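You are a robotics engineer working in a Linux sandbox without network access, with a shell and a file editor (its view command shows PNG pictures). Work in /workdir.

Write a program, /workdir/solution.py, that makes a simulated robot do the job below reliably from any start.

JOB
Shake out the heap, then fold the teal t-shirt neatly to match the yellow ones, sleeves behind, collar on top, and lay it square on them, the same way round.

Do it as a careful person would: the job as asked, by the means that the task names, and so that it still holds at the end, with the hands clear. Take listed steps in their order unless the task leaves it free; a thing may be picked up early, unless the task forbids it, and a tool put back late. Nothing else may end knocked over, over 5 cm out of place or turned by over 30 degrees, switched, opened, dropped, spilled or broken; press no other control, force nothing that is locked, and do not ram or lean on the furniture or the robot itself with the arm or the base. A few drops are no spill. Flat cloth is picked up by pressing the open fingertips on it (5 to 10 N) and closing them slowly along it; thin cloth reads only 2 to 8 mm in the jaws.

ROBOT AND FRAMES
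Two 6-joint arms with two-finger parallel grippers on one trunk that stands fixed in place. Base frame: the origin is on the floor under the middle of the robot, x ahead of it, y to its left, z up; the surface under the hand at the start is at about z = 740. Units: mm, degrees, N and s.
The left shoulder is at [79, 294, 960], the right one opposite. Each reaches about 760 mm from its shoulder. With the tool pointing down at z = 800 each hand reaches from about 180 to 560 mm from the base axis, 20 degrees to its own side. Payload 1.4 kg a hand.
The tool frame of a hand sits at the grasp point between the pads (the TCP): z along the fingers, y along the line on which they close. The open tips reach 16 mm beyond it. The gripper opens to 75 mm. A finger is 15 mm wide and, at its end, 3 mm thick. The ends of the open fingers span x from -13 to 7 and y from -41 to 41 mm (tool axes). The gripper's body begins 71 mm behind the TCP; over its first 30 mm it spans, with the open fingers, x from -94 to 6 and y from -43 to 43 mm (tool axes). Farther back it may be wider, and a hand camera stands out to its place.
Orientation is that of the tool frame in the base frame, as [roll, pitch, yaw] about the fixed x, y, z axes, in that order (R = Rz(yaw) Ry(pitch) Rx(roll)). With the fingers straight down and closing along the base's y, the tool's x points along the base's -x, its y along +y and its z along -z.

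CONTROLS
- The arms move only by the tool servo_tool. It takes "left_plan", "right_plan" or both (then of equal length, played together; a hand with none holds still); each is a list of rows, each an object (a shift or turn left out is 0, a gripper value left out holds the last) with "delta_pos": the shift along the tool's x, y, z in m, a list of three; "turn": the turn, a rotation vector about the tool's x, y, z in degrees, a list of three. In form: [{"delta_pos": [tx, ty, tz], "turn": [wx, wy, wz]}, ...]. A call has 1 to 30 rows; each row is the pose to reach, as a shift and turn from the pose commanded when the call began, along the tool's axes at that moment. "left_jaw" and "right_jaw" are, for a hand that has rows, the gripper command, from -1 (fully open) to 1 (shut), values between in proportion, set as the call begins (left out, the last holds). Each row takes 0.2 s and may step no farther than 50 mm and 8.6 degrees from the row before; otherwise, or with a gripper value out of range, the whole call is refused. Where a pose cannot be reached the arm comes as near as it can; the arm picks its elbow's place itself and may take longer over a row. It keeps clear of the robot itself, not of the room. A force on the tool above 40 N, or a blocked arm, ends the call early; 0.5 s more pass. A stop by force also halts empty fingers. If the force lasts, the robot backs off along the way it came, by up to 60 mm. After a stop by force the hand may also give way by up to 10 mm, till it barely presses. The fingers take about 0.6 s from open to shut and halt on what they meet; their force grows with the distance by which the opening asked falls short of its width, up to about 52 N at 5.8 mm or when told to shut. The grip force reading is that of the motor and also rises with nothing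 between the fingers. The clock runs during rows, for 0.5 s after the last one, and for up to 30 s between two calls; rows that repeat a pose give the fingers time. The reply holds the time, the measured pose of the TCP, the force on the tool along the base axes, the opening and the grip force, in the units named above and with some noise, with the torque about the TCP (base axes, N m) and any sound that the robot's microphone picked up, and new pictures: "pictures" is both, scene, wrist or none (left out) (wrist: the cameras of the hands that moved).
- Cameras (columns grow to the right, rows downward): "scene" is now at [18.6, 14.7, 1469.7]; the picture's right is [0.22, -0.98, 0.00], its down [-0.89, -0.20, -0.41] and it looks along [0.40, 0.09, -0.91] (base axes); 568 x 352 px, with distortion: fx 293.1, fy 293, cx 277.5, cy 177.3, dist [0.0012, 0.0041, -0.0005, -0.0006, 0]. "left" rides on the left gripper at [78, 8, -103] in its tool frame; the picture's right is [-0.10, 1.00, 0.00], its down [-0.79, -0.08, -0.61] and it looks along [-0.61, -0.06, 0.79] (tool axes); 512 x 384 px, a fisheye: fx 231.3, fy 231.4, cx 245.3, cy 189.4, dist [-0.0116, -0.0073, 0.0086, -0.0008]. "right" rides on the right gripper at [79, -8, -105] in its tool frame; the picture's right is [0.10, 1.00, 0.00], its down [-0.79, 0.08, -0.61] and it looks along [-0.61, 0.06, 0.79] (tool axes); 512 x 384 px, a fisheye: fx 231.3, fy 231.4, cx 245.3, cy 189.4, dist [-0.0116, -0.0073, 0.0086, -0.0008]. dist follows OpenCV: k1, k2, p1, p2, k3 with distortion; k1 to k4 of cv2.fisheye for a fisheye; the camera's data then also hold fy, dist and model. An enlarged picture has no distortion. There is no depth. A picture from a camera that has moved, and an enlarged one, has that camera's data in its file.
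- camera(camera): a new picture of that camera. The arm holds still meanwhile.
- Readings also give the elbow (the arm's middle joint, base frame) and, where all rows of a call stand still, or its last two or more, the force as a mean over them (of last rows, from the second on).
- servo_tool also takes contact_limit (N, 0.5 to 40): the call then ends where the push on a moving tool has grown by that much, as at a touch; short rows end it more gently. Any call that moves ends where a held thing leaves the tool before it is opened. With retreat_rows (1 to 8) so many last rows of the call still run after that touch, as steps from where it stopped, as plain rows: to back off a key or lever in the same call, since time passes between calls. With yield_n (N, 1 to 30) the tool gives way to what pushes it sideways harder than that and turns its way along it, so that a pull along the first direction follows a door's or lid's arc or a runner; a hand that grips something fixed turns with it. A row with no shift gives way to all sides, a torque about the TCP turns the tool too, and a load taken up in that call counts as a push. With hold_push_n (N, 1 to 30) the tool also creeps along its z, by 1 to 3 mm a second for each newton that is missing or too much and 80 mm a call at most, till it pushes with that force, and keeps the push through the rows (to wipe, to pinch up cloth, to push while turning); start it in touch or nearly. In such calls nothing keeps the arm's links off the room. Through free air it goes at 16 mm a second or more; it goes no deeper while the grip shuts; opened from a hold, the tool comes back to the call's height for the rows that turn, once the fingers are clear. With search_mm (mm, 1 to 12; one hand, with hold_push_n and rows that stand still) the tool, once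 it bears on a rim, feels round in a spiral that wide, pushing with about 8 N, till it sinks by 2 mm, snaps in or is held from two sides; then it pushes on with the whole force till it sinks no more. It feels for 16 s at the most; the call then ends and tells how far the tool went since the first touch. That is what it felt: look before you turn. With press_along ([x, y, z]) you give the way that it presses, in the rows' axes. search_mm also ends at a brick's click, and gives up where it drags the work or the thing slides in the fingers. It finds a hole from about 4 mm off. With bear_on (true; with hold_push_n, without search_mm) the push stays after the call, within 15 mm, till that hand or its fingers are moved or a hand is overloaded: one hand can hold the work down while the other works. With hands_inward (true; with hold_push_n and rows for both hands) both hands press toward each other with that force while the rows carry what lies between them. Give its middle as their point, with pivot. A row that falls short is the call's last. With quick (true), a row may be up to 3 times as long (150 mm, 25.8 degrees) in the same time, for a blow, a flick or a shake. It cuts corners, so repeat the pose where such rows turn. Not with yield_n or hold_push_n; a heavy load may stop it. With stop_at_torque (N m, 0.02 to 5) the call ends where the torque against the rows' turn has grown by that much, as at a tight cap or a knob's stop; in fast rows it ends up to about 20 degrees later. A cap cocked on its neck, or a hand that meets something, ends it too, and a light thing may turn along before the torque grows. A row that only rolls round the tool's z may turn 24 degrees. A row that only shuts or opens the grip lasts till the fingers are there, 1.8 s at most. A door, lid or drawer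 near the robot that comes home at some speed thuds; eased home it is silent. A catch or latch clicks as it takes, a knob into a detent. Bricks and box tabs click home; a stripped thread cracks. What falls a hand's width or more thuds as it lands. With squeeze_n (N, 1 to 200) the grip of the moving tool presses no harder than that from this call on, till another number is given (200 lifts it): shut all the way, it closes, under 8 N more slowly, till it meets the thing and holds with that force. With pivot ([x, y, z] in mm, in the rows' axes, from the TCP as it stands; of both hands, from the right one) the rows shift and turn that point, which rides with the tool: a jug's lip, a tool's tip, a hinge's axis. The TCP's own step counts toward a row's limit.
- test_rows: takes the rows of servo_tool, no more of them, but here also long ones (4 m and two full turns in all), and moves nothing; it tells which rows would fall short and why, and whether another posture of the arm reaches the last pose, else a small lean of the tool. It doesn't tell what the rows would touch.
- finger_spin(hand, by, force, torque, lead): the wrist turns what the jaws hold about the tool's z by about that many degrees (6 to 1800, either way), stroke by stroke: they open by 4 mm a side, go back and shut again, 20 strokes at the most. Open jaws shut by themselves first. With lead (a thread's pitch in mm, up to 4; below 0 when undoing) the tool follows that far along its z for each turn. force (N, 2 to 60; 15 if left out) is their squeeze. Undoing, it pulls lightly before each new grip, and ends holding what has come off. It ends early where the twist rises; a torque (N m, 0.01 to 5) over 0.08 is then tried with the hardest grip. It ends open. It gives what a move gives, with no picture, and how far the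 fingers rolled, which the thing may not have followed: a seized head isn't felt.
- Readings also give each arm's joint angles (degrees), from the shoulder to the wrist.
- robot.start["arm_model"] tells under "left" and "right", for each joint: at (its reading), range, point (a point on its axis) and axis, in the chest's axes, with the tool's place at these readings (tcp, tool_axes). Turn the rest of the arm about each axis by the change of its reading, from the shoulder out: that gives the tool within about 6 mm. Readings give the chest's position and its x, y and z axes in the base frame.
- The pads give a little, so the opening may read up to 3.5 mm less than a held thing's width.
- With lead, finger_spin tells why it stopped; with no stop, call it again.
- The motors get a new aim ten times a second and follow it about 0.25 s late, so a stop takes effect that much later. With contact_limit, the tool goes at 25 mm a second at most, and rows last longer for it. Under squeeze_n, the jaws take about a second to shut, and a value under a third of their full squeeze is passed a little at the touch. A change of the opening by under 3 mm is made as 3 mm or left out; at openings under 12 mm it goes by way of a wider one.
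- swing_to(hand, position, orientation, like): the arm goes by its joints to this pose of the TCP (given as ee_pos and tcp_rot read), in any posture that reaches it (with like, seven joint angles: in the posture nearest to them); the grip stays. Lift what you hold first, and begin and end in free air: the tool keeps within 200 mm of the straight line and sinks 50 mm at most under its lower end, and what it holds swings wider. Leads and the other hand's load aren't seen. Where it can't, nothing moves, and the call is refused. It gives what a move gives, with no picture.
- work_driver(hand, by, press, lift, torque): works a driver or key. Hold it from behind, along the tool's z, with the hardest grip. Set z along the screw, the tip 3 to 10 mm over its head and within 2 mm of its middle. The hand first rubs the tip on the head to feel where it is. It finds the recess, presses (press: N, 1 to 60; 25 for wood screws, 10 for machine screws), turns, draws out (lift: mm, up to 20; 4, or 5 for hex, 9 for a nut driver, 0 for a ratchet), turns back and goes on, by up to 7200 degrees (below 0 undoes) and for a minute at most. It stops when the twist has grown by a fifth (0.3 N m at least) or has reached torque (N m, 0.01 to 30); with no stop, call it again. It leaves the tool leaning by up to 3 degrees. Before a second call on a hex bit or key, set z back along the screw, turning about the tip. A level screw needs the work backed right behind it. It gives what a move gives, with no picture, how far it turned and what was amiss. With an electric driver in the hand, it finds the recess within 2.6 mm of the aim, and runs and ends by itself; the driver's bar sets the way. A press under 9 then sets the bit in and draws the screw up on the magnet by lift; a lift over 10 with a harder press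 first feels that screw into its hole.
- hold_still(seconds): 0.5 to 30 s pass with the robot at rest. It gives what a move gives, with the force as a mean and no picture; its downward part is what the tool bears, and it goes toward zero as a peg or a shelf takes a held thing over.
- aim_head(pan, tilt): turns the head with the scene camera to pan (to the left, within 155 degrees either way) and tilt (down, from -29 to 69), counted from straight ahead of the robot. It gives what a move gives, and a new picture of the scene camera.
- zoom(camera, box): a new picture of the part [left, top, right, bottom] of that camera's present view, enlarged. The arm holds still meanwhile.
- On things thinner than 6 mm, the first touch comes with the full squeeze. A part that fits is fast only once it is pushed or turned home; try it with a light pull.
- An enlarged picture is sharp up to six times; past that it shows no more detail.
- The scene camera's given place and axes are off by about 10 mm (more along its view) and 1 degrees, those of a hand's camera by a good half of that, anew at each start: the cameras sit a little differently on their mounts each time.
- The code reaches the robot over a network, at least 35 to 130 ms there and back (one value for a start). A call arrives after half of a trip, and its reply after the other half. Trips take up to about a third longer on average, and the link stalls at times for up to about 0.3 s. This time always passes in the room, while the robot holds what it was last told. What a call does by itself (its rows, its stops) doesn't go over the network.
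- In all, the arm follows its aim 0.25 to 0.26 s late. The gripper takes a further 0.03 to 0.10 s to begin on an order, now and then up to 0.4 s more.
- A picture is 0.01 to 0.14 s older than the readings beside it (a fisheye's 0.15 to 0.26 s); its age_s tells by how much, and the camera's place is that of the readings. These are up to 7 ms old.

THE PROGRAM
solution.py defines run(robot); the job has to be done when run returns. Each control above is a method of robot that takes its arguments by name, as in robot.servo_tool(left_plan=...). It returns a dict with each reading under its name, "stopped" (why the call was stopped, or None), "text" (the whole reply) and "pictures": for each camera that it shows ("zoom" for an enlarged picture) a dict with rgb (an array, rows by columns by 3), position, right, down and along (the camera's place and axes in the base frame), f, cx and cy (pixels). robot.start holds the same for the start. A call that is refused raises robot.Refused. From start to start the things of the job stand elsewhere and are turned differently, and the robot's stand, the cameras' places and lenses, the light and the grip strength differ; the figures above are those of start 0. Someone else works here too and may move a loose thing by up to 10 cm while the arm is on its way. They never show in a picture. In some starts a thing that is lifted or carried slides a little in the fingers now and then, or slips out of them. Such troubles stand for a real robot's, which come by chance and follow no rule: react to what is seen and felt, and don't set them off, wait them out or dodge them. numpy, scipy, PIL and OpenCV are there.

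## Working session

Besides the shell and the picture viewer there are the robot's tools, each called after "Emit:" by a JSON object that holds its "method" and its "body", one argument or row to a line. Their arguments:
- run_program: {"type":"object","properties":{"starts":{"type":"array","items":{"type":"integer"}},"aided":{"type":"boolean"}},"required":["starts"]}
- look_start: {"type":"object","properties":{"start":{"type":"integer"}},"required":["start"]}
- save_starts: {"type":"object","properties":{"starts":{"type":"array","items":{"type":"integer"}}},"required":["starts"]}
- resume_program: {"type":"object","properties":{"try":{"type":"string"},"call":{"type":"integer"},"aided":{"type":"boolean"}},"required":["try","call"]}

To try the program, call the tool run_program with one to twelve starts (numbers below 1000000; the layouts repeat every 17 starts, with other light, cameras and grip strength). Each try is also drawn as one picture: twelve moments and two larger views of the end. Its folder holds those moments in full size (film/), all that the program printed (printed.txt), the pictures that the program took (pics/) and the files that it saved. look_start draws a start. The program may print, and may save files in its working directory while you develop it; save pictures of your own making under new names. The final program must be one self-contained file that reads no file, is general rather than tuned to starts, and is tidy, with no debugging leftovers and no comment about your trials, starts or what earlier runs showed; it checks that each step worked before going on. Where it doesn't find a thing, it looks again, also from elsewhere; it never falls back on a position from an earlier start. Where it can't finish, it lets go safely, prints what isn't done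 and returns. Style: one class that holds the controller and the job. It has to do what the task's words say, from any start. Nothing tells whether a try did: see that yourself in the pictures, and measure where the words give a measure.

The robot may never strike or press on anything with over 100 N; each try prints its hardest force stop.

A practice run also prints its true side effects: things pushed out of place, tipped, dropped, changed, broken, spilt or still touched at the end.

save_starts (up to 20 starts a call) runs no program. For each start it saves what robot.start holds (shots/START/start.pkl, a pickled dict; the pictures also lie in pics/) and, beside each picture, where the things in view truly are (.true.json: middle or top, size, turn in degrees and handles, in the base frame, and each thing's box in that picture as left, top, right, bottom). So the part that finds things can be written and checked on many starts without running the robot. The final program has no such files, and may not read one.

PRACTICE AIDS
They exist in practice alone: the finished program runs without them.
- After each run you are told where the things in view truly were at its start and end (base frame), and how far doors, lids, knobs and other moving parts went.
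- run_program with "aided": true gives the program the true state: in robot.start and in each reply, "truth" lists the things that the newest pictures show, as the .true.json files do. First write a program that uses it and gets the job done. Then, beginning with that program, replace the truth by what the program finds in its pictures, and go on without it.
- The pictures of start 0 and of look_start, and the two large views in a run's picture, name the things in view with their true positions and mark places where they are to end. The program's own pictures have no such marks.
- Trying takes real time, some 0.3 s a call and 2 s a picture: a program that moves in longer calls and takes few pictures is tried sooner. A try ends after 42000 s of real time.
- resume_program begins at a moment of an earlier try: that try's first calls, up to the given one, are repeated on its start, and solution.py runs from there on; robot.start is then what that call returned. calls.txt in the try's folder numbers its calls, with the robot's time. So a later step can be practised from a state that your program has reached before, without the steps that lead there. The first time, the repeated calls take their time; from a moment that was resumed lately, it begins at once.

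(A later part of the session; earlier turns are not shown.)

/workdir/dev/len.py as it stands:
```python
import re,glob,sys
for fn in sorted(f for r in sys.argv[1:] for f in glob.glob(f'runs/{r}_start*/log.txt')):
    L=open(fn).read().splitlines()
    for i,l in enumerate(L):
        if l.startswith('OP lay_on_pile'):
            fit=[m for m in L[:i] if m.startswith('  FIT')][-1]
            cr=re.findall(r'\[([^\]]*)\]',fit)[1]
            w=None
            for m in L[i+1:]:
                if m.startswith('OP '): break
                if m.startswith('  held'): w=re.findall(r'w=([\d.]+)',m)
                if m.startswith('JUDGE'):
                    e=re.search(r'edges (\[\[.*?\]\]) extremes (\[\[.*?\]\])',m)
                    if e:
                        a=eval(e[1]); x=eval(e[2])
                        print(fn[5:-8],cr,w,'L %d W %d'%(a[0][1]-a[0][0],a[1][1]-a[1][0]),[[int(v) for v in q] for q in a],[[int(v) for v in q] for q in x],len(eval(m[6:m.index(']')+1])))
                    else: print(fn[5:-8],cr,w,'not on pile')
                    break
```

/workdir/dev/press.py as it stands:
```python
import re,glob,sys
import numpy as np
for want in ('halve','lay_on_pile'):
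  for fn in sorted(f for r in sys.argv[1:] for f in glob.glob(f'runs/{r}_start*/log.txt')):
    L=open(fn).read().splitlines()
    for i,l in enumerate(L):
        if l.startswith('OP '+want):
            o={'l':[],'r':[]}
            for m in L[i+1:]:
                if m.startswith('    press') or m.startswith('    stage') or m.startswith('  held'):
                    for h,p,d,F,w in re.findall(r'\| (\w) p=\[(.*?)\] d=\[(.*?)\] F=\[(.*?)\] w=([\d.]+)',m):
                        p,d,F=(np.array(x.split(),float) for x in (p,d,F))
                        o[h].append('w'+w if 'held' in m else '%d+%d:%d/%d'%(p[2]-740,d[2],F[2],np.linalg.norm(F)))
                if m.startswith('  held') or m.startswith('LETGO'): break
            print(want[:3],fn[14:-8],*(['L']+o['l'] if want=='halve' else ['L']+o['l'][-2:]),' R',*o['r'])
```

```bash
cd /workdir/f; cat e_pile.py g_job.py; cat tail.py x31.py x26.py x22.py
```

```text
    # ------------------------------------------------------------------ the pile

    def fit_pile(self, rgb, cells, hidden):
        """The middle of the top yellow shirt and the heading of its collar, and the share of its outline that fits."""
        rim, seen = rim_of(cells, hidden), MAP[cells][::40]
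        arcs = [96, 0] - np.arange(48, 78, 2.0)[:, None, None] * unit(np.linspace(-55, 55, 23))

        def misfit(pose, scale):
            beyond = np.maximum(outside(PILE, to_own(pose, seen)) - 10, 0)
            return np.r_[np.arctan(outside(PILE, to_own(pose, rim)) / scale), beyond / 20]

        def collar(pose):
            shade = np.median(read_map(np.log(rgb[..., 0] + 5.0), arcs @ axes_of(pose[2]).T + pose[:2]), axis=1)
            return ((shade[:-6] + shade[6:]) / 2 - shade[3:-3]).max()

        fits = []
        for angle in range(-180, 180, 45) if self.pile is None else self.pile[2] + np.array([-35, 0, 35]):
            pose = np.r_[seen.mean(0) + 10 * unit(angle), angle]
            for scale in (15.0, 4.0):
                fit = least_squares(misfit, pose, args=(scale,), max_nfev=15)
                pose = fit.x
            fits.append((fit.cost / (len(rim) + 1) - 3 * collar(pose), pose[0], pose[1], wrap(pose[2])))
        pose = np.array(min(fits)[1:])
        return pose, (np.abs(outside(PILE, to_own(pose, rim))) < 6).sum() * 3 * CELL / 700

    def see_pile(self, spot):
        """Find the bare pile, which is expected near a spot."""
        for _ in range(2):
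            spot = MAP[self.search("yellow pile", self.pile_cells, PILE_HEIGHT - 4, spot)].mean(0)
            self.park(spot)
            self.face(spot)
            rgb, hidden = self.top_view(spot - 190, spot + 190, PILE_HEIGHT - 4)
            cells = self.pile_cells(rgb)
            pile, share = self.fit_pile(rgb, cells, hidden | teal(rgb)) if cells.any() else (None, 0)
            if share > 0.4:
                self.pile = pile
                return
        raise RuntimeError("the yellow pile was not seen clearly")

    def see_stack(self, expected):
        """Find the pile by the outline of the t-shirt that lies on it."""
        self.park(expected[:2])
        rim = self.see_cloth(STACK_HEIGHT, expected[:2])[2]

        def misfit(pile, scale):
            gaps = outside(self.stack, to_own(pile, rim))
            return np.r_[np.arctan(gaps / scale), np.maximum(gaps - 10, 0) / 15, (pile - expected) / [25, 25, 10]]

        self.pile = expected
        for scale in (20.0, 5.0):
            self.pile = least_squares(misfit, self.pile, args=(scale,)).x

    def pile_away(self):
        return length_of(self.pile[:2] - self.home[:2]) > 45 or abs(wrap(self.pile[2] - self.home[2])) > 25

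    def pile_strayed(self):
        """Whether the head's last picture shows yellow cloth well off the pile's known place."""
        seen = MAP[self.pile_cells(sample(self.head, at(MAP, PILE_HEIGHT - 15)))]
        return area_of(outside(PILE, to_own(self.pile, seen)) > 35) > 1500

    def slide_pile(self, goal):
        """Slide the bare pile with the left hand's open fingertips pressed lightly on its middle."""
        change = np.r_[goal[:2] - self.pile[:2], 1.15 * wrap(goal[2] - self.pile[2])]
        change[:2] += 22 * unit(heading(change)) + [9, 0]  # the soft arm trails its command
        stages = np.linspace(self.pile, self.pile + change, 2 + int(length_of(change[:2]) / 70))
        track = [way(at(pile[:2] - 5 * unit(pile[2]), PILE_HEIGHT + 1), pile[2], None, 0, 15, 1) for pile in stages]
        poses = self.plan_visit({"left": track})[0]["left"]
        self.move({"left": poses[:3]}, opening=75, pictures="scene")
        self.head = mounted(self.reply["pictures"]["scene"], self.mounts["scene"])
        if self.pile_strayed():
            raise RuntimeError("the pile was moved while the hand was on its way")
        self.move({"left": poses[3:4]}, step=12)
        shift, turn = self.give("left", 7)
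        shift -= np.clip(self.measured("left")[0][2] - poses[3][0][2], 0, 10) * UP
        pressed = [(tip + shift, turn @ rot) for tip, rot in poses[3:-3]]
        self.move({"left": pressed[:1]}, step=6)
        self.move({"left": pressed[1:]}, step=22)
        tip = self.measured("left")[0]
        self.move({"left": [(tip + 5 * UP, poses[-4][1]), (tip + 60 * UP, poses[-3][1])]})
        self.park(goal[:2])
        self.see_pile(goal[:2])

    def undone(self, pile):
        return amiss(pile, self.home) + 3 * cramped(pile)

    def pushes_home(self, pile):
        """For each bend, the pushes from the right, the near and the far side that get the pile nearest home."""
        side, bend = (grid.ravel() for grid in np.meshgrid([90, 0, 180], np.linspace(-1, 1, 31) * MOST_BEND))
        way_home = self.home[:2] + cramped(self.home) * unit(self.home[2]) - pile[..., :2]
        wished = wrap(heading(way_home) - pile[..., 2] - side - bend * length_of(way_home) / 2)
        slant = np.clip(wished, -MOST_SLANT, MOST_SLANT)
        length = np.maximum(length_of(way_home) * np.cos(np.radians(wished - slant)), 8)
        return np.stack(np.broadcast_arrays(side, slant, length, length * bend), -1)

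    def effort(self, pile, push):
        """The risk in a push, weighed as mm left undone."""
        side, slant, length, turn = np.moveaxis(push, -1, 0)
        start, end = pile[..., :2] - 155 * unit(pile[..., 2] + side), pushed(pile, push)
        awkward = np.max([length_of(start - SHOULDER["left"][:2]) - 485, 240 - start[..., 0], 2 * cramped(end),
                          (start[..., 1] - 330) * (side == 0),
                          end[..., :2] @ self.table_axes[:, 0] + 160 - self.table_far], axis=0)
        return 3 + 3 * (side != 90) + 0.02 * length + 0.3 * turn**2 / length + (slant / 5) ** 2 + awkward / 2

    def best_push(self, pile):
        """The first of the one or two pushes that leave the least undone, and how much that is with their effort."""
        grid = np.meshgrid([90, 0, 180], 0, np.arange(20, 400, 15), np.linspace(-1, 1, 13) * MOST_BEND)
        first = np.vstack([np.stack([*grid[:3], grid[2] * grid[3]], -1).reshape(-1, 4), self.pushes_home(pile)])
        between = pushed(pile, first)[:, None]
        second = self.pushes_home(between)
        after_one, after_two = (np.hypot(self.undone(end), 10) for end in (between, pushed(between, second)))
        cost = np.minimum(after_one, after_two + self.effort(between, second)).min(1) + self.effort(pile, first)
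        return first[cost.argmin()], cost.min()

    def plan_push(self, push):
        """Plan a push low on the pile's side, with both fingertips of the left hand or else side on with shut jaws."""
        side, slant, length, turn = push
        depth, plans = PILE_HALF[int(side == 90)] + 10, []
        offset = np.clip(-depth * np.tan(np.radians(slant)) - 8000 * np.radians(turn) / length, -50, 50)
        stages = [(0, 6, 0), *((share, 0, 0) for share in np.linspace(0, 1, 2 + int(length / 35))[1:]), (1, 30, 12)]
        for opening, run_up, height in ((75, 32, 10), (0, 24, 12)):
            track = []
            for share, back, rise in ((0, run_up, 0), *stages):
                pile = pushed(self.pile, push * [1, 1, share * (1 + 8 / length * (not opening)), share])
                tip = at(pile[:2] + axes_of(pile[2] + side) @ [-depth - back, offset], height + rise)
                if opening:
                    track.append(way(tip, pile[2] + side + 180, 3, -15, 8, 4, period=360))
                else:
                    track.append(way(tip, pile[2] + side - 90, 15, 0, 12, 6, period=360, roll=40))
            poses, cost = self.plan_visit({"left": track})
            plans.append((cost + 40 * (not opening), poses["left"], opening))
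        return min(plans, key=lambda plan: plan[0])

    def push_pile(self, push):
        """Push the pile by its side, below the t-shirt that lies on it; a long push ends early, for a new look."""
        if push[2] > (200 if push[0] == 90 else 130):
            push = push * [1, 1, 0.6, 0.6]
        cost, poses, opening = self.plan_push(push)
        if cost > 250:
            raise RuntimeError("the left hand cannot get at the pile's side")
        self.move({"left": self.as_read("left", poses[:3])}, opening=opening)
        for pose in poses[3:-3]:
            self.glide(pose)
        self.move({"left": poses[-3:-2]})
        self.see_stack(pushed(self.pile, push))

    def fetch_pile(self, shirt):
        """Slide the pile next to the halved shirt, where both hands reach it."""
        untouched = self.pile is self.home
        self.see_pile(self.pile[:2])
        if untouched:
            self.home = self.pile
        stage = np.array([445, shirt[1] + 390, 7])
        for _ in range(3):
            if length_of(self.pile[:2] - stage[:2]) > 28 or abs(self.pile[2] - stage[2]) > 8:
                self.slide_pile(stage)
        self.park()

    def return_pile(self):
        for near in (22, 22, 22, 25, 28, 32, 36, 40):
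            if self.undone(self.pile) < near or self.stack is None and amiss(self.pile, self.home) < near:
                break
            if self.stack is None:
                self.see_pile(self.pile[:2])
                self.slide_pile(self.home)
                continue
            push, left = self.best_push(self.pile)
            if left > self.undone(self.pile):
                break
            self.push_pile(push)
        self.park()

    # ------------------------------------------------------------------ folding

    def plan_halving(self, pose):
        """Plan to lift the open shirt along its waist and to lay it down with the lower half underneath."""
        edge = (self.table_right + 120 - 375 * self.table_axes[0, 1]) / self.table_axes[1, 1]
        goal = np.array([375, max(-130, edge - 90), 55, 0, 0])
        first, end = to_base(pose, WAIST_GRIP * [1, 0]), to_base(goal, WAIST_GRIP * [1, 0])
        lay, turn = self.lay_path(end, goal[2] + 180, 250), wrap(pose[2] - goal[2])
        path = [(first, turn, height) for height in (70, 170, 280)]
        path += [(first + (lay[0][0] - first) * s, turn * (1 - s), 260) for s in (1 / 3, 2 / 3)]
        path += [(place, 0, height) for place, height in lay]
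        tracks = {}
        for hand in HANDS:
            waist = np.linspace(to_base(pose, WAIST_GRIP * [1, SIDE[hand]]), first, 50)
            grip = waist[np.argmax(read_map(self.rim_distance, waist) < -14)]
            tracks[hand] = [way(at(grip, 0), pose[2] + 90, 6, roll_play=1)]
            for place, turn, height in path:
                across = goal[2] + turn + 90
                tip = at(place + SIDE[hand] * (length_of(grip - first) + 3) * unit(across), height)
                tracks[hand].append(way(tip, across, 12, roll_play=40 if height > 20 else 12))
        return self.plan_visit(tracks)

    def halve(self, poses):
        poses = self.pick_up(poses)
        self.carry(part(poses, 0, 3))
        self.shake(40)
        self.put_down(part(poses, 3, None))

    def see_halved(self):
        """The shirt's pose and its crease, if it lies halved with its chest on top; else None."""
        rgb, cells, rim = self.see_cloth(2 * CLOTH)
        found = self.find_print(rgb, cells)
        if found is None or not 0.4 < area_of(cells) / AREA < 0.62:
            return None
        pose, gaps, crease = self.fit_shirt(rim, *found, halved=True)
        return (pose, crease) if np.abs(crease - WAIST_GRIP[0] + 4).max() < 22 and gaps.max() < 45 else None

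    def plan_laying(self, pose, crease):
        """Plan to lift the halved shirt along its left crease and to lay it to and fro on the pile."""
        ends = {"right": crease[1] + 20, "left": min(FAR_GRIP, 2 * crease[1] - 28)}  # both take the lower half too
        middle, pile = np.mean(list(ends.values())), self.pile
        first, ahead = to_base(pose, (middle, SIDE_CREASE)), middle - (crease.mean() + SHOULDER_LINE) / 2
        lay = []
        for across, height, share in TO_AND_FRO:
            corner = pile[:2] + axes_of(pile[2]) @ [ahead + LEAD * share, -PILE_HALF[1]]
            place = corner + (across + PILE_HALF[1]) * unit(pile[2] + 90 + TWIST * share)
            lay.append((place, pile[2] + TWIST * share + LAST_TWIST * (1 - share), PILE_HEIGHT + height))
        start, turn = lay[0][0], wrap(lay[0][1] - pose[2])
        path = [(first, pose[2], height) for height in (70, 180, 320)]
        path += [(first + (start - first) * s, pose[2] + turn * s, 380) for s in (1 / 3, 2 / 3)]
        tracks = {}
        for hand, level, first_tilt, tilt, play in (("right", -6, 35, 28, 8), ("left", 1, -12, -5, 12)):
            tracks[hand] = [way(at(to_base(pose, (ends[hand], SIDE_CREASE)), level), pose[2], 8, first_tilt, 3, 1)]
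            for place, angle, height in path + lay:
                tip = at(place + (ends[hand] - middle + STRETCH * SIDE[hand]) * unit(angle), height)
                tracks[hand].append(way(tip, angle, 12, tilt, play, 40 if height > PILE_HEIGHT + 30 else 20))
        return self.plan_visit(tracks)

    def lay_on_pile(self, pose, crease):
        """Lay the halved shirt on the pile so that both of its sides end underneath."""
        poses, cost = self.plan_laying(pose, crease)
        if cost > 250:
            raise RuntimeError("the hands cannot both reach the pile")
        poses = self.pick_up(poses, folded=True)
        for start, stop in ((0, 6), (6, 9)):
            self.carry(part(poses, start, stop))
            self.reply = self.robot.hold_still(seconds=1.5)  # the cloth comes to rest before each stroke
        self.put_down(part(poses, 9, None))

    def pat_down(self):
        """Press the bulging fold at the near edge of the laid shirt flat, with the left hand's open fingertips."""
        spots = self.pile[:2] + PATS @ axes_of(self.pile[2]).T
        track = [way(at(spot, PILE_HEIGHT + rise), self.pile[2], 6, 0, 12, 2) for spot in spots for rise in (55, 8, 55)]
        poses = self.plan_visit({"left": track})[0]["left"]
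        self.move({"left": self.as_read("left", poses[:3])}, opening=75)
        for index, pose in enumerate(poses[3:-3]):
            self.glide(pose)
            if index % 3 == 1:
                (tip, rot), (shift, turn) = self.command["left"], self.give("left", 6)
                self.move({"left": [(tip + shift, turn @ rot)]}, step=8)
        self.park()

    def inspect(self):
        """Note what is amiss with the t-shirt on the pile."""
        if self.stack is not None:
            self.see_stack(self.pile)
        rgb, cells, rim = self.see_cloth(STACK_HEIGHT, self.pile[:2])
        outline = to_own(self.pile, rim)
        if (np.abs(outline) > PILE_HALF + 45).any():
            self.stack, self.faults = None, ["the t-shirt does not lie folded on the pile"]
            return
        least, low, high, most = np.percentile(outline, [0, 10, 90, 100], axis=0)
        found, collar, skew = self.find_print(rgb, cells), 0, 0
        if found and len(found[1][0]) == len(PRINT):
            collar, skew = to_own(self.pile, to_base(found[0], (SHOULDER_LINE, 0)))[1], wrap(found[0][2] - self.pile[2])
        moon = area_of(yellow(rgb) & ndimage.binary_erosion(cells, iterations=3))
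        allowed = [22, 15]  # lengthwise, the collar's tips and the slanting view add to what sticks out
        checks = {
            "the t-shirt is off the pile's edges": np.abs([-least, -low, high, most] - PILE_HALF).max() > 25,
            "the t-shirt is not the pile's size": np.abs(high - low - 3 - 2 * PILE_HALF).max() > 25,
            "a part of the t-shirt sticks out": (np.maximum(low - least, most - high) > allowed).any(),
            "the t-shirt's chest is not smooth": moon < 0.82 * MOON_AREA,
            "the collar is not square in the middle": abs(collar) > 22 or abs(skew) > 10,
            "the pile has shifted under the t-shirt": self.pile_strayed(),
        }
        self.stack, self.faults = outline[::2], [fault for fault, seen in checks.items() if seen]

    # ------------------------------------------------------------------ the job

    def get_ready(self):
        self.jaws(HANDS, 75)
        for hand in HANDS:
            self.calibrate_hand(hand)
        self.park()
        self.calibrate_head()
        self.find_table()
        self.see_pile(np.array([400.0, 400.0]))
        self.home = self.pile
        self.park()

    def fold_and_lay(self):
        """One go at the job, from however the t-shirt lies."""
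        halved = self.see_halved()
        if halved is None:
            self.halve(self.shake_out())
            halved = self.see_halved()
        if halved is not None:
            self.fetch_pile(halved[0])
            halved = self.see_halved()
        if halved is None:
            raise RuntimeError("the t-shirt does not lie evenly halved")
        self.lay_on_pile(*halved)
        self.pat_down()

    def attempt(self, step, tries=1):
        """Whether a step works within so many tries; after each that fails the hands let go safely."""
        for _ in range(tries):
            try:
                step()
                return True
            except (RuntimeError, self.robot.Refused) as trouble:
                print("Trouble:", trouble)
            for _ in range(3):
                with suppress(RuntimeError, self.robot.Refused):
                    self.let_go()
                    break
        return False

    def job(self):
        if self.attempt(self.get_ready, 2):
            for _ in range(MOST_GOES):
                self.attempt(self.fold_and_lay)
                self.attempt(self.inspect, 2)
                if not self.faults or self.lifts + LIFTS_TO_REFOLD * (self.stack is not None) >= MOST_LIFTS:
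                    break
                print("Not yet right:", "; ".join(self.faults))
            if not self.attempt(self.return_pile, 3) or self.pile_away():
                self.faults.append("the pile is not back in its place")
        print("Not done: " + "; ".join(self.faults) if self.faults else "The t-shirt lies folded on the pile.")


def run(robot):
    ShirtFolder(robot).job()


# ======================================================================= development only
import time, traceback
T0 = time.time()
np.set_printoptions(suppress=True, precision=1, linewidth=200, legacy='1.25')


def note(*a):
    with open('log.txt', 'a') as f:
        print(*a, file=f)


def ang(R):
    a = Rotation.from_matrix(R @ np.diag([-1, 1, -1.])).as_euler('ZYX', degrees=True)
    return '%d/%d/%d' % (round(a[0]), round(-a[1]), round(a[2]))


class Dev(ShirtFolder):
    count, tag, shaking = 0, 'look', True

    def save(self, tag, im):
        self.count += 1
        cv2.imwrite('top%02d_%s.jpg' % (self.count, tag), im)

    def log(self, tag, hands=()):
        o = '%s t=%.1f real=%.0f' % (tag, self.reply['time'], time.time() - T0)
        for h in hands:
            p, R = self.measured(h)
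            o += ' | %s p=%s d=%s F=%s w=%.1f' % (h[0], np.round(p).astype(int), np.round(p - self.command[h][0]).astype(int),
                np.round(self.reply[h + '_ft_force']).astype(int), self.reply[h + '_width'])
        note(o)

    def things(self, word):
        return [t for t in self.reply.get('truth', []) if word in t['name']]

    def snap(self, tag, rgb, pose=None, marks=()):
        im = np.ascontiguousarray(rgb[..., ::-1])
        px = lambda p: np.round(((np.asarray(p) - MAP[0, 0]) / CELL)[..., ::-1] * 8).astype(np.int32)
        if pose is not None:
            cv2.polylines(im, [px(to_base(pose, PATTERN))], True, (0, 0, 255), 1, cv2.LINE_AA, 3)
        for m in marks:
            cv2.circle(im, tuple(int(v) for v in px(m[:2])), 40, (0, 255, 255), 2, cv2.LINE_AA, 3)
        self.save(tag, np.ascontiguousarray(im[::-1, ::-1][50:450, 170:770]))

    def peek(self, tag):
        self.save(tag, self.robot.camera(camera='scene')['pictures']['scene']['rgb'][..., ::-1])

    def play(self, paths, opening=None, **options):
        try:
            super().play(paths, opening, **options)
        finally:
            if self.reply['stopped'] or 'out of reach' in self.reply['text']:
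                note('SHORT', self.reply['stopped'], [l for l in self.reply['text'].splitlines() if 'reach' in l])
                self.log('   at', paths)

    def plan(self, tracks, apart=30):
        poses, cost = super().plan(tracks, apart)
        if len(next(iter(tracks.values()))) > 4:
            note('  plan', round(cost), ' | '.join(h[0] + ' ' + ' '.join(ang(r) for p, r in poses[h][3:]) for h in poses))
        return poses, cost

    def see_cloth(self, height=2.0, spot=AHEAD):
        rgb, cells, rim = super().see_cloth(height, spot)
        self.seen, self.fitted = rgb, None
        self.looks = getattr(self, 'looks', 0) + 1
        cv2.imwrite('raw%02d_%d.png' % (self.looks, height), rgb[..., ::-1])
        note('SEE', self.looks, 'share %.2f' % (area_of(cells) / AREA), 't=%.0f real=%.0f' % (self.reply['time'], time.time() - T0),
             [(t['lies_open'], t['top_z'], np.int32(t['own_corners'])[:, :2].tolist()) for t in self.things('teal')])
        return rgb, cells, rim

    def fit_shirt(self, rim, pose, marks=None, halved=False):
        out = ShirtFolder.fit_shirt(rim, pose, marks, halved)
        self.fitted = out[0]
        note('  FIT', out[0], 'print' if marks else 'outline', 'gaps', np.abs(out[1]).mean().round(1), out[1].max().round(), out[2],
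             [round(self.corner_gap(out[0], [g * [1, s]])) for g in (HEM_GRIP, WAIST_GRIP - [50, 0], SHOULDER_GRIP) for s in (1, -1)])
        return out

    def take_aim(self, hand, goal, seen):
        out = super().take_aim(hand, goal, seen)
        note('  aim', hand[0], seen, 'q', self.offsets[hand], 'shift', goal[0] - out[0])
        return out

    def pick_up(self, poses, folded=False):
        tag = traceback.extract_stack()[-2].name
        tag = traceback.extract_stack()[-3].name if tag == 'lift_and_shake' else tag
        note('OP', tag, {h: p[3][0] for h, p in poses.items()}, {h: ang(p[3][1]) for h, p in poses.items()})
        self.snap(tag, self.seen, self.fitted, [p[3][0] for p in poses.values()])
        out = super().pick_up(poses, folded)
        self.log('  held', poses)
        return out

    def holds(self, hand, least=THIN):
        out = super().holds(hand, least)
        if not out:
            note('  NOT HELD', hand, self.reply[hand + '_width'], least)
        return out

    pressing = None

    def press(self, depths, force):
        self.pressing = list(depths)
        self.log('    press %d' % force, depths)
        try:
            super().press(depths, force)
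        finally:
            self.pressing = None

    def move(self, routes, *a, **k):
        super().move(routes, *a, **k)
        if self.pressing:
            self.log('    stage', self.pressing)

    def carry(self, poses):
        super().carry(poses)
        self.log('  carried', poses)

    def shake(self, stroke):
        if stroke > 60 or self.shaking:
            super().shake(stroke)

    def choose_lay(self, *a):
        out = super().choose_lay(*a)
        note('  lay', out)
        return out

    def print_faces_robot(self):
        out = super().print_faces_robot()
        note('  PRINT faces robot', out)
        self.save('hang%d' % out, self.head['rgb'][..., ::-1])
        return out

    def see_pile(self, spot):
        super().see_pile(spot)
        note('PILE', self.pile, [(t['centre'][:2], t['yaw'] + 90) for t in self.things('yellow')])

    def slide_pile(self, goal):
        note('SLIDE to', goal)
        super().slide_pile(goal)

    def glide(self, goal):
        super().glide(goal)
        p, R = with_joints_turned('left', self.measured('left'), self.offsets['left'])
        note('   glide', np.round(p).astype(int), 'miss', (p - goal[0]).round(), Rotation.from_matrix(R @ goal[1].T).as_rotvec(degrees=True), 'F', np.round(self.reply['left_ft_force']))

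    def plan_push(self, push):
        out = super().plan_push(push)
        note('  push', np.round(push), 'cost', round(out[0]), 'opening', out[2], ang(out[1][5][1]))
        return out

    def see_stack(self, expected):
        super().see_stack(expected)
        note('STACK', self.pile, 'expected', expected, 'home', self.home, [(t['centre'][:2], t['yaw'] + 90) for t in self.things('yellow')])
        self.from_head('home')

    def pile_picture(self, view, height):
        a, b = np.meshgrid(np.arange(165, -165, -0.8), np.arange(150, -150, -0.8), indexing='ij')
        return np.ascontiguousarray(sample(view, at(np.dstack([a, b]) @ axes_of(self.pile[2]).T + self.pile[:2], height))[..., ::-1])

    def from_head(self, tag):
        pile = self.pile
        im = self.pile_picture(self.enlarge(at(pile[:2] + 220 * unit(np.arange(0, 360, 30)), 55)), 55)
        cv2.rectangle(im, (int(55.5 / .8), int(50.5 / .8)), (int(244.5 / .8), int(279.5 / .8)), (0, 0, 255), 1)
        self.save(tag, im)
        slabs = sorted(self.things('yellow'), key=lambda t: -t['centre'][2])
        if slabs:
            pile = np.r_[slabs[0]['centre'][:2], slabs[0]['yaw'] + 90]
        rel = lambda p: np.r_[to_own(pile, p[:2]), p[2] - 782].round().astype(int)
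        for t in self.things('teal'):
            note(tag.upper(), 'centre', rel(t['centre']), 'top', t['top_z'] - 782, 'neck', rel(t['neck']), 'corners', *[rel(c)[:2] for c in t['own_corners']], 'open', t['lies_open'])

    def inspect(self):
        super().inspect()
        if self.stack is not None:
            note('JUDGE', self.faults, 'edges', np.percentile(self.stack, [10, 90], axis=0).T.round().tolist(), 'extremes', np.percentile(self.stack, [0, 100], axis=0).T.round().tolist(), 'pile', self.pile)
            self.from_head('laid')
            if not REDO:
                print('faults', self.faults)
                self.faults = []
        else:
            note('JUDGE', self.faults)

    def let_go(self):
        note('LETGO')
        self.peek('trouble')
        super().let_go()

    def crumple(self, uv, spot, drift=(0, 0)):
        """Make a heap of the flat shirt."""
        rgb, cells, rim = self.see_cloth()
        pose = self.fit_shirt(rim, *self.find_print(rgb, cells))[0]
        grip = to_base(pose, uv)
        hand = 'left' if grip[1] > -50 else 'right'
        spot = np.array(spot, float)
        path = [(grip, 0, 100), ((grip + spot) / 2, 0, 300), (spot, 0, 400), (spot + drift, 0, 250), (spot - drift, 0, 150), (spot, 0, 70)]
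        track = [way(at(grip, 0), 90, roll_play=1), *self.loose_track(path, 0)]
        self.put_down(self.pick_up(self.plan_visit({hand: track})[0]))
        self.let_go_at = np.zeros(2)
        self.lifts = 0


REDO = False


def run(robot):
    global MOST_LIFTS, MOST_GOES, REDO, LIFTS_TO_REFOLD
    MOST_LIFTS, MOST_GOES, REDO, LIFTS_TO_REFOLD = 5, 2, True, 7
    Dev(robot).job()


class Exp(Dev):
    forced = False

    def inspect(self):
        super().inspect()
        if self.stack is not None and not self.forced and min(length_of(np.array([[389, 464], [379, 601], [529, 467]]) - self.home[:2])) < 12:
            self.forced = True
            self.faults.append('forced refold')


def run(robot):
    global MOST_LIFTS, MOST_GOES, REDO, LIFTS_TO_REFOLD
    MOST_LIFTS, MOST_GOES, REDO, LIFTS_TO_REFOLD = 16, 5, True, 7
    Exp(robot).job()


def run(robot):
    global MOST_LIFTS, MOST_GOES, REDO, LIFTS_TO_REFOLD
    MOST_LIFTS, MOST_GOES, REDO, LIFTS_TO_REFOLD = 12, 4, True, 7
    Dev(robot).job()
```

```bash
cd /workdir; cp -r f f_run033; cd f; cat ed.py; cat off.py | head -60; cat o16.py; cat ../dev/hem2.py
```

```text
def sub(fn, a, b):
    s=open(fn).read(); assert s.count(a)==1,(fn,a,s.count(a)); open(fn,'w').write(s.replace(a,b))
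import pickle,glob
exec(open('/workdir/solution.py').read())
note=lambda *a:print(*a)
ROOMS={0:(5.5,708,-266),1:(6,690,-216),2:(-14,686,-202),3:(-13,664,-192),5:(-4,680,-184),7:(4,720,-176),9:(-6,732,-298),10:(-12.5,698,-184),12:(14.5,722,-288),13:(10,686,-278),15:(-4.5,722,-244),16:(-11.5,696,-246)}
HOMES={0:(441,492,33),1:(306,492,18),2:(455,437,-13),3:(530,452,2),4:(389,464,8),5:(433,500,-20),6:(439,417,-8),7:(379,601,6),8:(420,485,15),9:(499,355,-22),10:(529,467,-30),11:(408,465,-15),12:(307,538,46),13:(245,500,20),14:(429,460,35),15:(525,418,1),16:(566,278,9)}
def fake(s=0,cls=None):
    class Rb: start=pickle.load(open(f'/workdir/shots/0/start.pkl','rb'))
    c=(cls or ShirtFolder)(Rb())
    c.command={h:(c.resting_place(h),orient(0,15)) for h in HANDS}
    angle,far,right=ROOMS.get(s,(0,700,-200))
    c.table_axes=axes_of(angle); c.table_far=far; c.table_near=far-520; c.table_right=right
    c.pile=c.home=np.array(HOMES[s],float)
    return c
exec(open('off.py').read())
import time
for s in HOMES:
    c=fake(s); c.pile=np.array([450.,258,7]); out=[]
    t=time.time()
    for k in range(7):
        if c.undone(c.pile)<22: break
        push,left=c.best_push(c.pile)
        if left>c.undone(c.pile): break
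        if push[2]>(200 if push[0]==90 else 130): push=push*[1,1,.6,.6]
        cost,poses,op=c.plan_push(push)
        out.append('%s c%d/%d %s'%(push.round().astype(int),cost,op,ang(poses[5][1]))); c.pile=pushed(c.pile,push)
    print(s,HOMES[s],'cr',cramped(c.home).round(),*out,c.pile.round(),round(time.time()-t))
import re,glob,sys
exec(open('f/a_base.py').read())
out=[]
for fn in sorted(f for r in sys.argv[1:] for f in glob.glob(f'runs/{r}_start*/log.txt')):
    L=open(fn).read().splitlines()
    n=0
    for i,l in enumerate(L):
        if l.startswith('OP '): n+=1
        if l.startswith('OP halve'):
            fit0=[m for m in L[:i] if m.startswith('  FIT')][-1]
            p0=np.array(re.findall(r'\[([^\]]*)\]',fit0)[0].split(),float)
            rest=L[i+1:]; k=[j for j,m in enumerate(rest) if m.startswith('SEE')]
            if not k or k[0]+1>=len(rest) or not rest[k[0]+1].startswith('  FIT'): continue
            see,fit=rest[k[0]],rest[k[0]+1]
            held=[m for m in rest[:k[0]] if m.startswith('  held') or m.startswith('  carried')]
            pose,cr=[np.array(x.split(),float) for x in re.findall(r'\[([^\]]*)\]',fit)[:2]]
            try: t=eval(see[see.index('[('):])[0]
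            except ValueError: continue
            h=to_pattern(pose,np.array(t[2])[:2])
            if len(cr)==2: out.append((round(h[0,0]-2*cr[1]),round(h[1,0]-2*cr[0]),fn[5:-8],'lay',int(fn[14:-8])%17,'op',n,'see',see.split()[1],p0[:3].round(),'v',h[:,1].round(),'cr',cr.round(),'top',t[1]-740,re.findall(r'w=([\d.]+)',held[0]),re.findall(r'w=([\d.]+)',held[-1])))
for o in sorted(out): print(*o)
```

```bash
cd /workdir; python3 dev/hem2.py 031; python3 dev/hem2.py 032; python3 dev/len.py 032; python3 dev/press.py 032 | head -60
```

```text
-54 -13 031_start2222 lay 12 op 1 see 3 [450. 138.  14.] v [ 163. -150.] cr [208. 210.] top 25.0 ['3.2', '3.5'] ['3.2', '3.2']
-32 -31 031_start2217 lay 7 op 1 see 3 [461. 155.   2.] v [ 171. -134.] cr [199. 213.] top 35.0 ['3.2', '2.4'] ['3.0', '2.4']
-26 -26 031_start2223 lay 13 op 1 see 3 [415. 106.   8.] v [ 177. -149.] cr [218. 212.] top 28.0 ['2.3', '4.3'] ['2.3', '4.0']
-23 -19 031_start2211 lay 1 op 1 see 3 [395. 131.   6.] v [ 175. -131.] cr [210. 214.] top 23.0 ['3.4', '3.8'] ['3.4', '3.4']
-20 -73 031_start2213 lay 3 op 1 see 3 [410.   6. -12.] v [ 172. -145.] cr [223. 217.] top 27.0 ['4.2', '2.4'] ['4.2', '2.1']
-18 -71 031_start2215 lay 5 op 1 see 3 [411.  80.  -8.] v [ 175. -138.] cr [220. 217.] top 29.0 ['2.7', '2.9'] ['2.7', '2.6']
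-18 -67 031_start2225 lay 15 op 1 see 3 [448.  25.  -7.] v [ 178. -113.] cr [233. 224.] top 26.0 ['3.3', '2.6'] ['2.6', '2.3']
-17 -39 031_start2210 lay 0 op 1 see 3 [443.  76.   3.] v [ 160. -138.] cr [214. 214.] top 26.0 ['4.1', '3.5'] ['4.1', '3.2']
-16 -46 031_start2220 lay 10 op 1 see 3 [420.  -7. -13.] v [ 166. -156.] cr [217. 217.] top 29.0 ['2.7', '2.7'] ['2.7', '2.1']
-16 -25 031_start2219 lay 9 op 1 see 3 [433. -38.  -7.] v [ 166. -155.] cr [207. 210.] top 30.0 ['3.2', '2.4'] ['2.7', '2.4']
-14 -50 031_start2224 lay 14 op 1 see 3 [456.  26.   2.] v [ 156. -152.] cr [213. 213.] top 26.0 ['4.1', '3.1'] ['3.8', '2.6']
-11 -21 031_start2221 lay 11 op 1 see 3 [399.  17.   5.] v [ 165. -147.] cr [220. 212.] top 30.0 ['3.6', '3.1'] ['3.4', '2.9']
-87 -77 032_start2239 lay 12 op 1 see 3 [449. 137.  14.] v [ 161. -138.] cr [217. 215.] top 26.0 ['2.8', '3.3'] ['1.9', '3.0']
-39 -13 032_start2233 lay 6 op 1 see 3 [451. -34.  -9.] v [ 176. -146.] cr [214. 209.] top 25.0 ['2.7', '2.7'] ['2.4', '2.4']
-33 -20 032_start2236 lay 9 op 1 see 3 [434. -37.  -7.] v [ 147. -156.] cr [214. 220.] top 25.0 ['2.9', '2.5'] ['2.5', '2.3']
-32 -6 032_start2223 lay 13 op 1 see 3 [414. 106.   8.] v [ 174. -159.] cr [207. 212.] top 30.0 ['2.7', '4.5'] ['2.5', '4.1']
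-30 -10 032_start2240 lay 13 op 1 see 3 [416. 106.   8.] v [ 179. -142.] cr [220. 216.] top 25.0 ['2.7', '3.8'] ['2.7', '3.5']
-28 -33 032_start2230 lay 3 op 1 see 3 [411.   6. -12.] v [ 171. -144.] cr [223. 216.] top 30.0 ['3.1', '4.1'] ['3.1', '3.6']
-27 -31 032_start2227 lay 0 op 1 see 3 [443.  76.   3.] v [ 172. -145.] cr [213. 216.] top 30.0 ['4.0', '3.0'] ['4.0', '3.0']
-23 -59 032_start2221 lay 11 op 1 see 3 [399.  17.   5.] v [ 187. -116.] cr [229. 219.] top 27.0 ['2.3', '4.0'] ['2.1', '3.8']
-22 -28 032_start2235 lay 8 op 1 see 3 [450.  24.   4.] v [ 173. -143.] cr [217. 212.] top 28.0 ['3.0', '3.3'] ['2.7', '3.3']
-21 -32 032_start2231 lay 4 op 1 see 3 [451.  53.   2.] v [ 186. -145.] cr [219. 208.] top 25.0 ['3.1', '4.2'] ['2.9', '3.9']
-18 -53 032_start2229 lay 2 op 1 see 3 [431. -41. -14.] v [ 178. -153.] cr [224. 220.] top 31.0 ['2.9', '4.1'] ['2.7', '4.0']
-7 -42 032_start2242 lay 15 op 1 see 3 [449.  24.  -7.] v [ 174. -112.] cr [220. 205.] top 29.0 ['4.0', '2.2'] ['4.0', '2.0']
032_start2221 229.2 219.1 None not on pile
032_start2221 227.3 223.9 ['4.0', '5.0'] L 212 W 190 [[-103, 109], [-100, 90]] [[-108, 124], [-101, 92]] 0
032_start2223 207.  212.4 ['5.0', '5.0'] L 222 W 199 [[-126, 96], [-101, 98]] [[-137, 107], [-106, 103]] 0
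032_start2227 213.2 215.5 ['6.3', '5.9'] L 215 W 188 [[-108, 107], [-90, 98]] [[-111, 115], [-95, 102]] 0
032_start2229 223.8 219.9 ['4.3', '5.9'] L 218 W 194 [[-103, 115], [-98, 96]] [[-119, 130], [-103, 98]] 0
032_start2230 223.  215.7 ['6.5', '6.0'] L 214 W 199 [[-120, 94], [-106, 93]] [[-124, 105], [-111, 96]] 0
032_start2231 218.9 207.8 None not on pile
032_start2231 219.3 207.6 ['3.4', '6.0'] L 222 W 194 [[-109, 113], [-94, 100]] [[-115, 123], [-96, 104]] 0
032_start2233 213.3 208.9 ['4.8', '6.1'] L 223 W 193 [[-115, 108], [-104, 89]] [[-129, 116], [-106, 91]] 0
032_start2235 217.2 211.9 ['4.5', '6.3'] L 202 W 188 [[-94, 108], [-94, 94]] [[-104, 111], [-105, 100]] 2
032_start2236 213.9 220.1 ['4.9', '5.2'] L 212 W 195 [[-115, 97], [-104, 91]] [[-122, 107], [-107, 94]] 0
032_start2239 217.  214.9 ['5.3', '3.7'] L 238 W 190 [[-134, 104], [-110, 80]] [[-157, 115], [-123, 82]] 3
032_start2240 220.5 215.8 ['6.8', '7.0'] L 214 W 200 [[-103, 111], [-100, 100]] [[-107, 118], [-103, 102]] 0
032_start2242 220.2 205.9 ['5.3', '6.2'] L 219 W 198 [[-115, 104], [-97, 101]] [[-119, 113], [-99, 104]] 0
hal 2221 L 14+7:3/3 5+12:5/5 5+17:7/7 4+22:11/11 w2.3  R 9+8:2/2 2+15:7/7 2+22:9/9 1+28:13/13 7+5:3/7 2+18:8/10 2+26:11/11 1+34:16/17 w4.0
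hal 2223 L 10+8:3/3 1+11:6/6 0+16:11/11 0+22:12/12 w2.7  R 16+10:2/3 5+18:6/7 4+27:8/8 3+36:12/13 w4.5
hal 2227 L 14+10:3/3 2+14:6/6 2+20:8/8 1+26:12/12 w4.0  R 17+11:2/2 5+19:6/6 4+28:9/9 3+37:12/12 w3.0
hal 2229 L 10+6:1/11 2+14:4/5 2+22:7/7 2+29:9/11 6+3:0/4 3+20:6/6 2+28:7/7 2+38:12/12 w2.9  R 7+5:2/2 3+12:6/6 2+17:10/10 2+22:12/12 w4.1
hal 2230 L 14+11:2/2 2+16:7/8 2+24:10/10 1+31:12/12 w3.1  R 8+3:3/4 5+10:6/6 4+15:8/8 3+20:10/10 w4.1
hal 2231 L 13+10:3/3 2+15:7/7 2+23:9/10 2+30:13/13 w3.1  R 7+6:2/8 1+17:5/8 0+24:9/11 0+32:11/13 w4.2
hal 2233 L 17+13:3/3 2+19:6/7 1+28:9/9 0+37:12/12 w2.7  R 13+7:3/3 5+14:7/7 5+20:9/9 4+27:12/12 w2.7
hal 2235 L 6+5:1/8 2+14:6/9 1+20:6/10 1+26:12/13 w3.0  R 16+9:2/3 7+18:6/6 5+25:9/10 5+34:11/11 w3.3
hal 2236 L 17+13:2/2 2+17:7/7 0+25:9/9 -1+34:12/12 w2.9  R 10+7:2/2 1+12:5/5 1+17:8/8 0+24:11/11 w2.5
hal 2239 L 8+6:2/2 3+12:5/5 2+16:8/8 2+22:12/12 w2.8  R 15+8:2/2 8+23:4/6 7+34:8/11 6+44:12/16 w3.3
hal 2240 L 11+7:3/3 2+10:4/4 1+15:7/7 0+20:12/12 w2.7  R 13+9:1/5 5+20:7/9 4+28:7/7 3+37:12/13 w3.8
hal 2242 L 13+11:2/2 2+18:6/6 2+25:8/8 1+33:14/15 w4.0  R 6+3:2/8 1+11:5/7 1+17:7/9 0+23:9/10 w2.2
lay 2221 L 6+19:6/10 5+24:8/9  R 11+12:9/10 10+29:15/16 10+39:17/17 10+49:19/20 10+11:13/13 8+29:31/32
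lay 2221 L 4+29:11/13 w5.0  R 12+13:7/7 11+31:14/14 11+41:16/16 10+51:19/19 w4.0
lay 2223 L 3+32:12/12 w5.0  R 16+11:8/9 16+28:14/14 16+38:18/18 16+48:20/20 w5.0
lay 2227 L 5+27:10/12 w5.9  R 17+12:9/10 17+30:14/15 17+40:17/17 16+50:21/21 w6.3
lay 2229 L 4+31:12/12 w5.9  R 14+13:9/10 13+29:15/16 13+39:17/17 12+48:20/21 w4.3
lay 2230 L 4+33:13/13 w6.0  R 14+13:7/7 13+30:14/14 13+40:16/16 12+50:19/19 w6.5
lay 2231 L  R
lay 2231 L 2+30:12/13 w6.0  R -1+10:6/6 -3+24:11/11 -3+32:14/14 -5+39:16/16 w3.4
lay 2233 L 5+32:12/14 w6.1  R 13+15:8/8 12+33:16/16 12+44:19/19 11+54:21/22 w4.8
lay 2235 L 2+26:12/12 w6.3  R 20+8:6/7 19+23:14/14 19+31:18/19 19+39:21/22 w4.5
lay 2236 L 10+29:10/10 w5.2  R 8+13:7/7 6+29:13/13 6+39:16/16 5+48:19/19 w4.9
lay 2239 L 3+29:10/10 w3.7  R 19+12:9/10 19+30:15/16 18+40:18/19 18+51:22/22 w5.3
lay 2240 L 3+30:11/12 w7.0  R 16+12:8/9 16+30:14/15 16+40:18/19 16+50:21/21 w6.8
lay 2242 L 4+28:8/8 w6.2  R 5+13:6/6 4+30:12/12 3+39:16/16 2+47:17/17 w5.3
```

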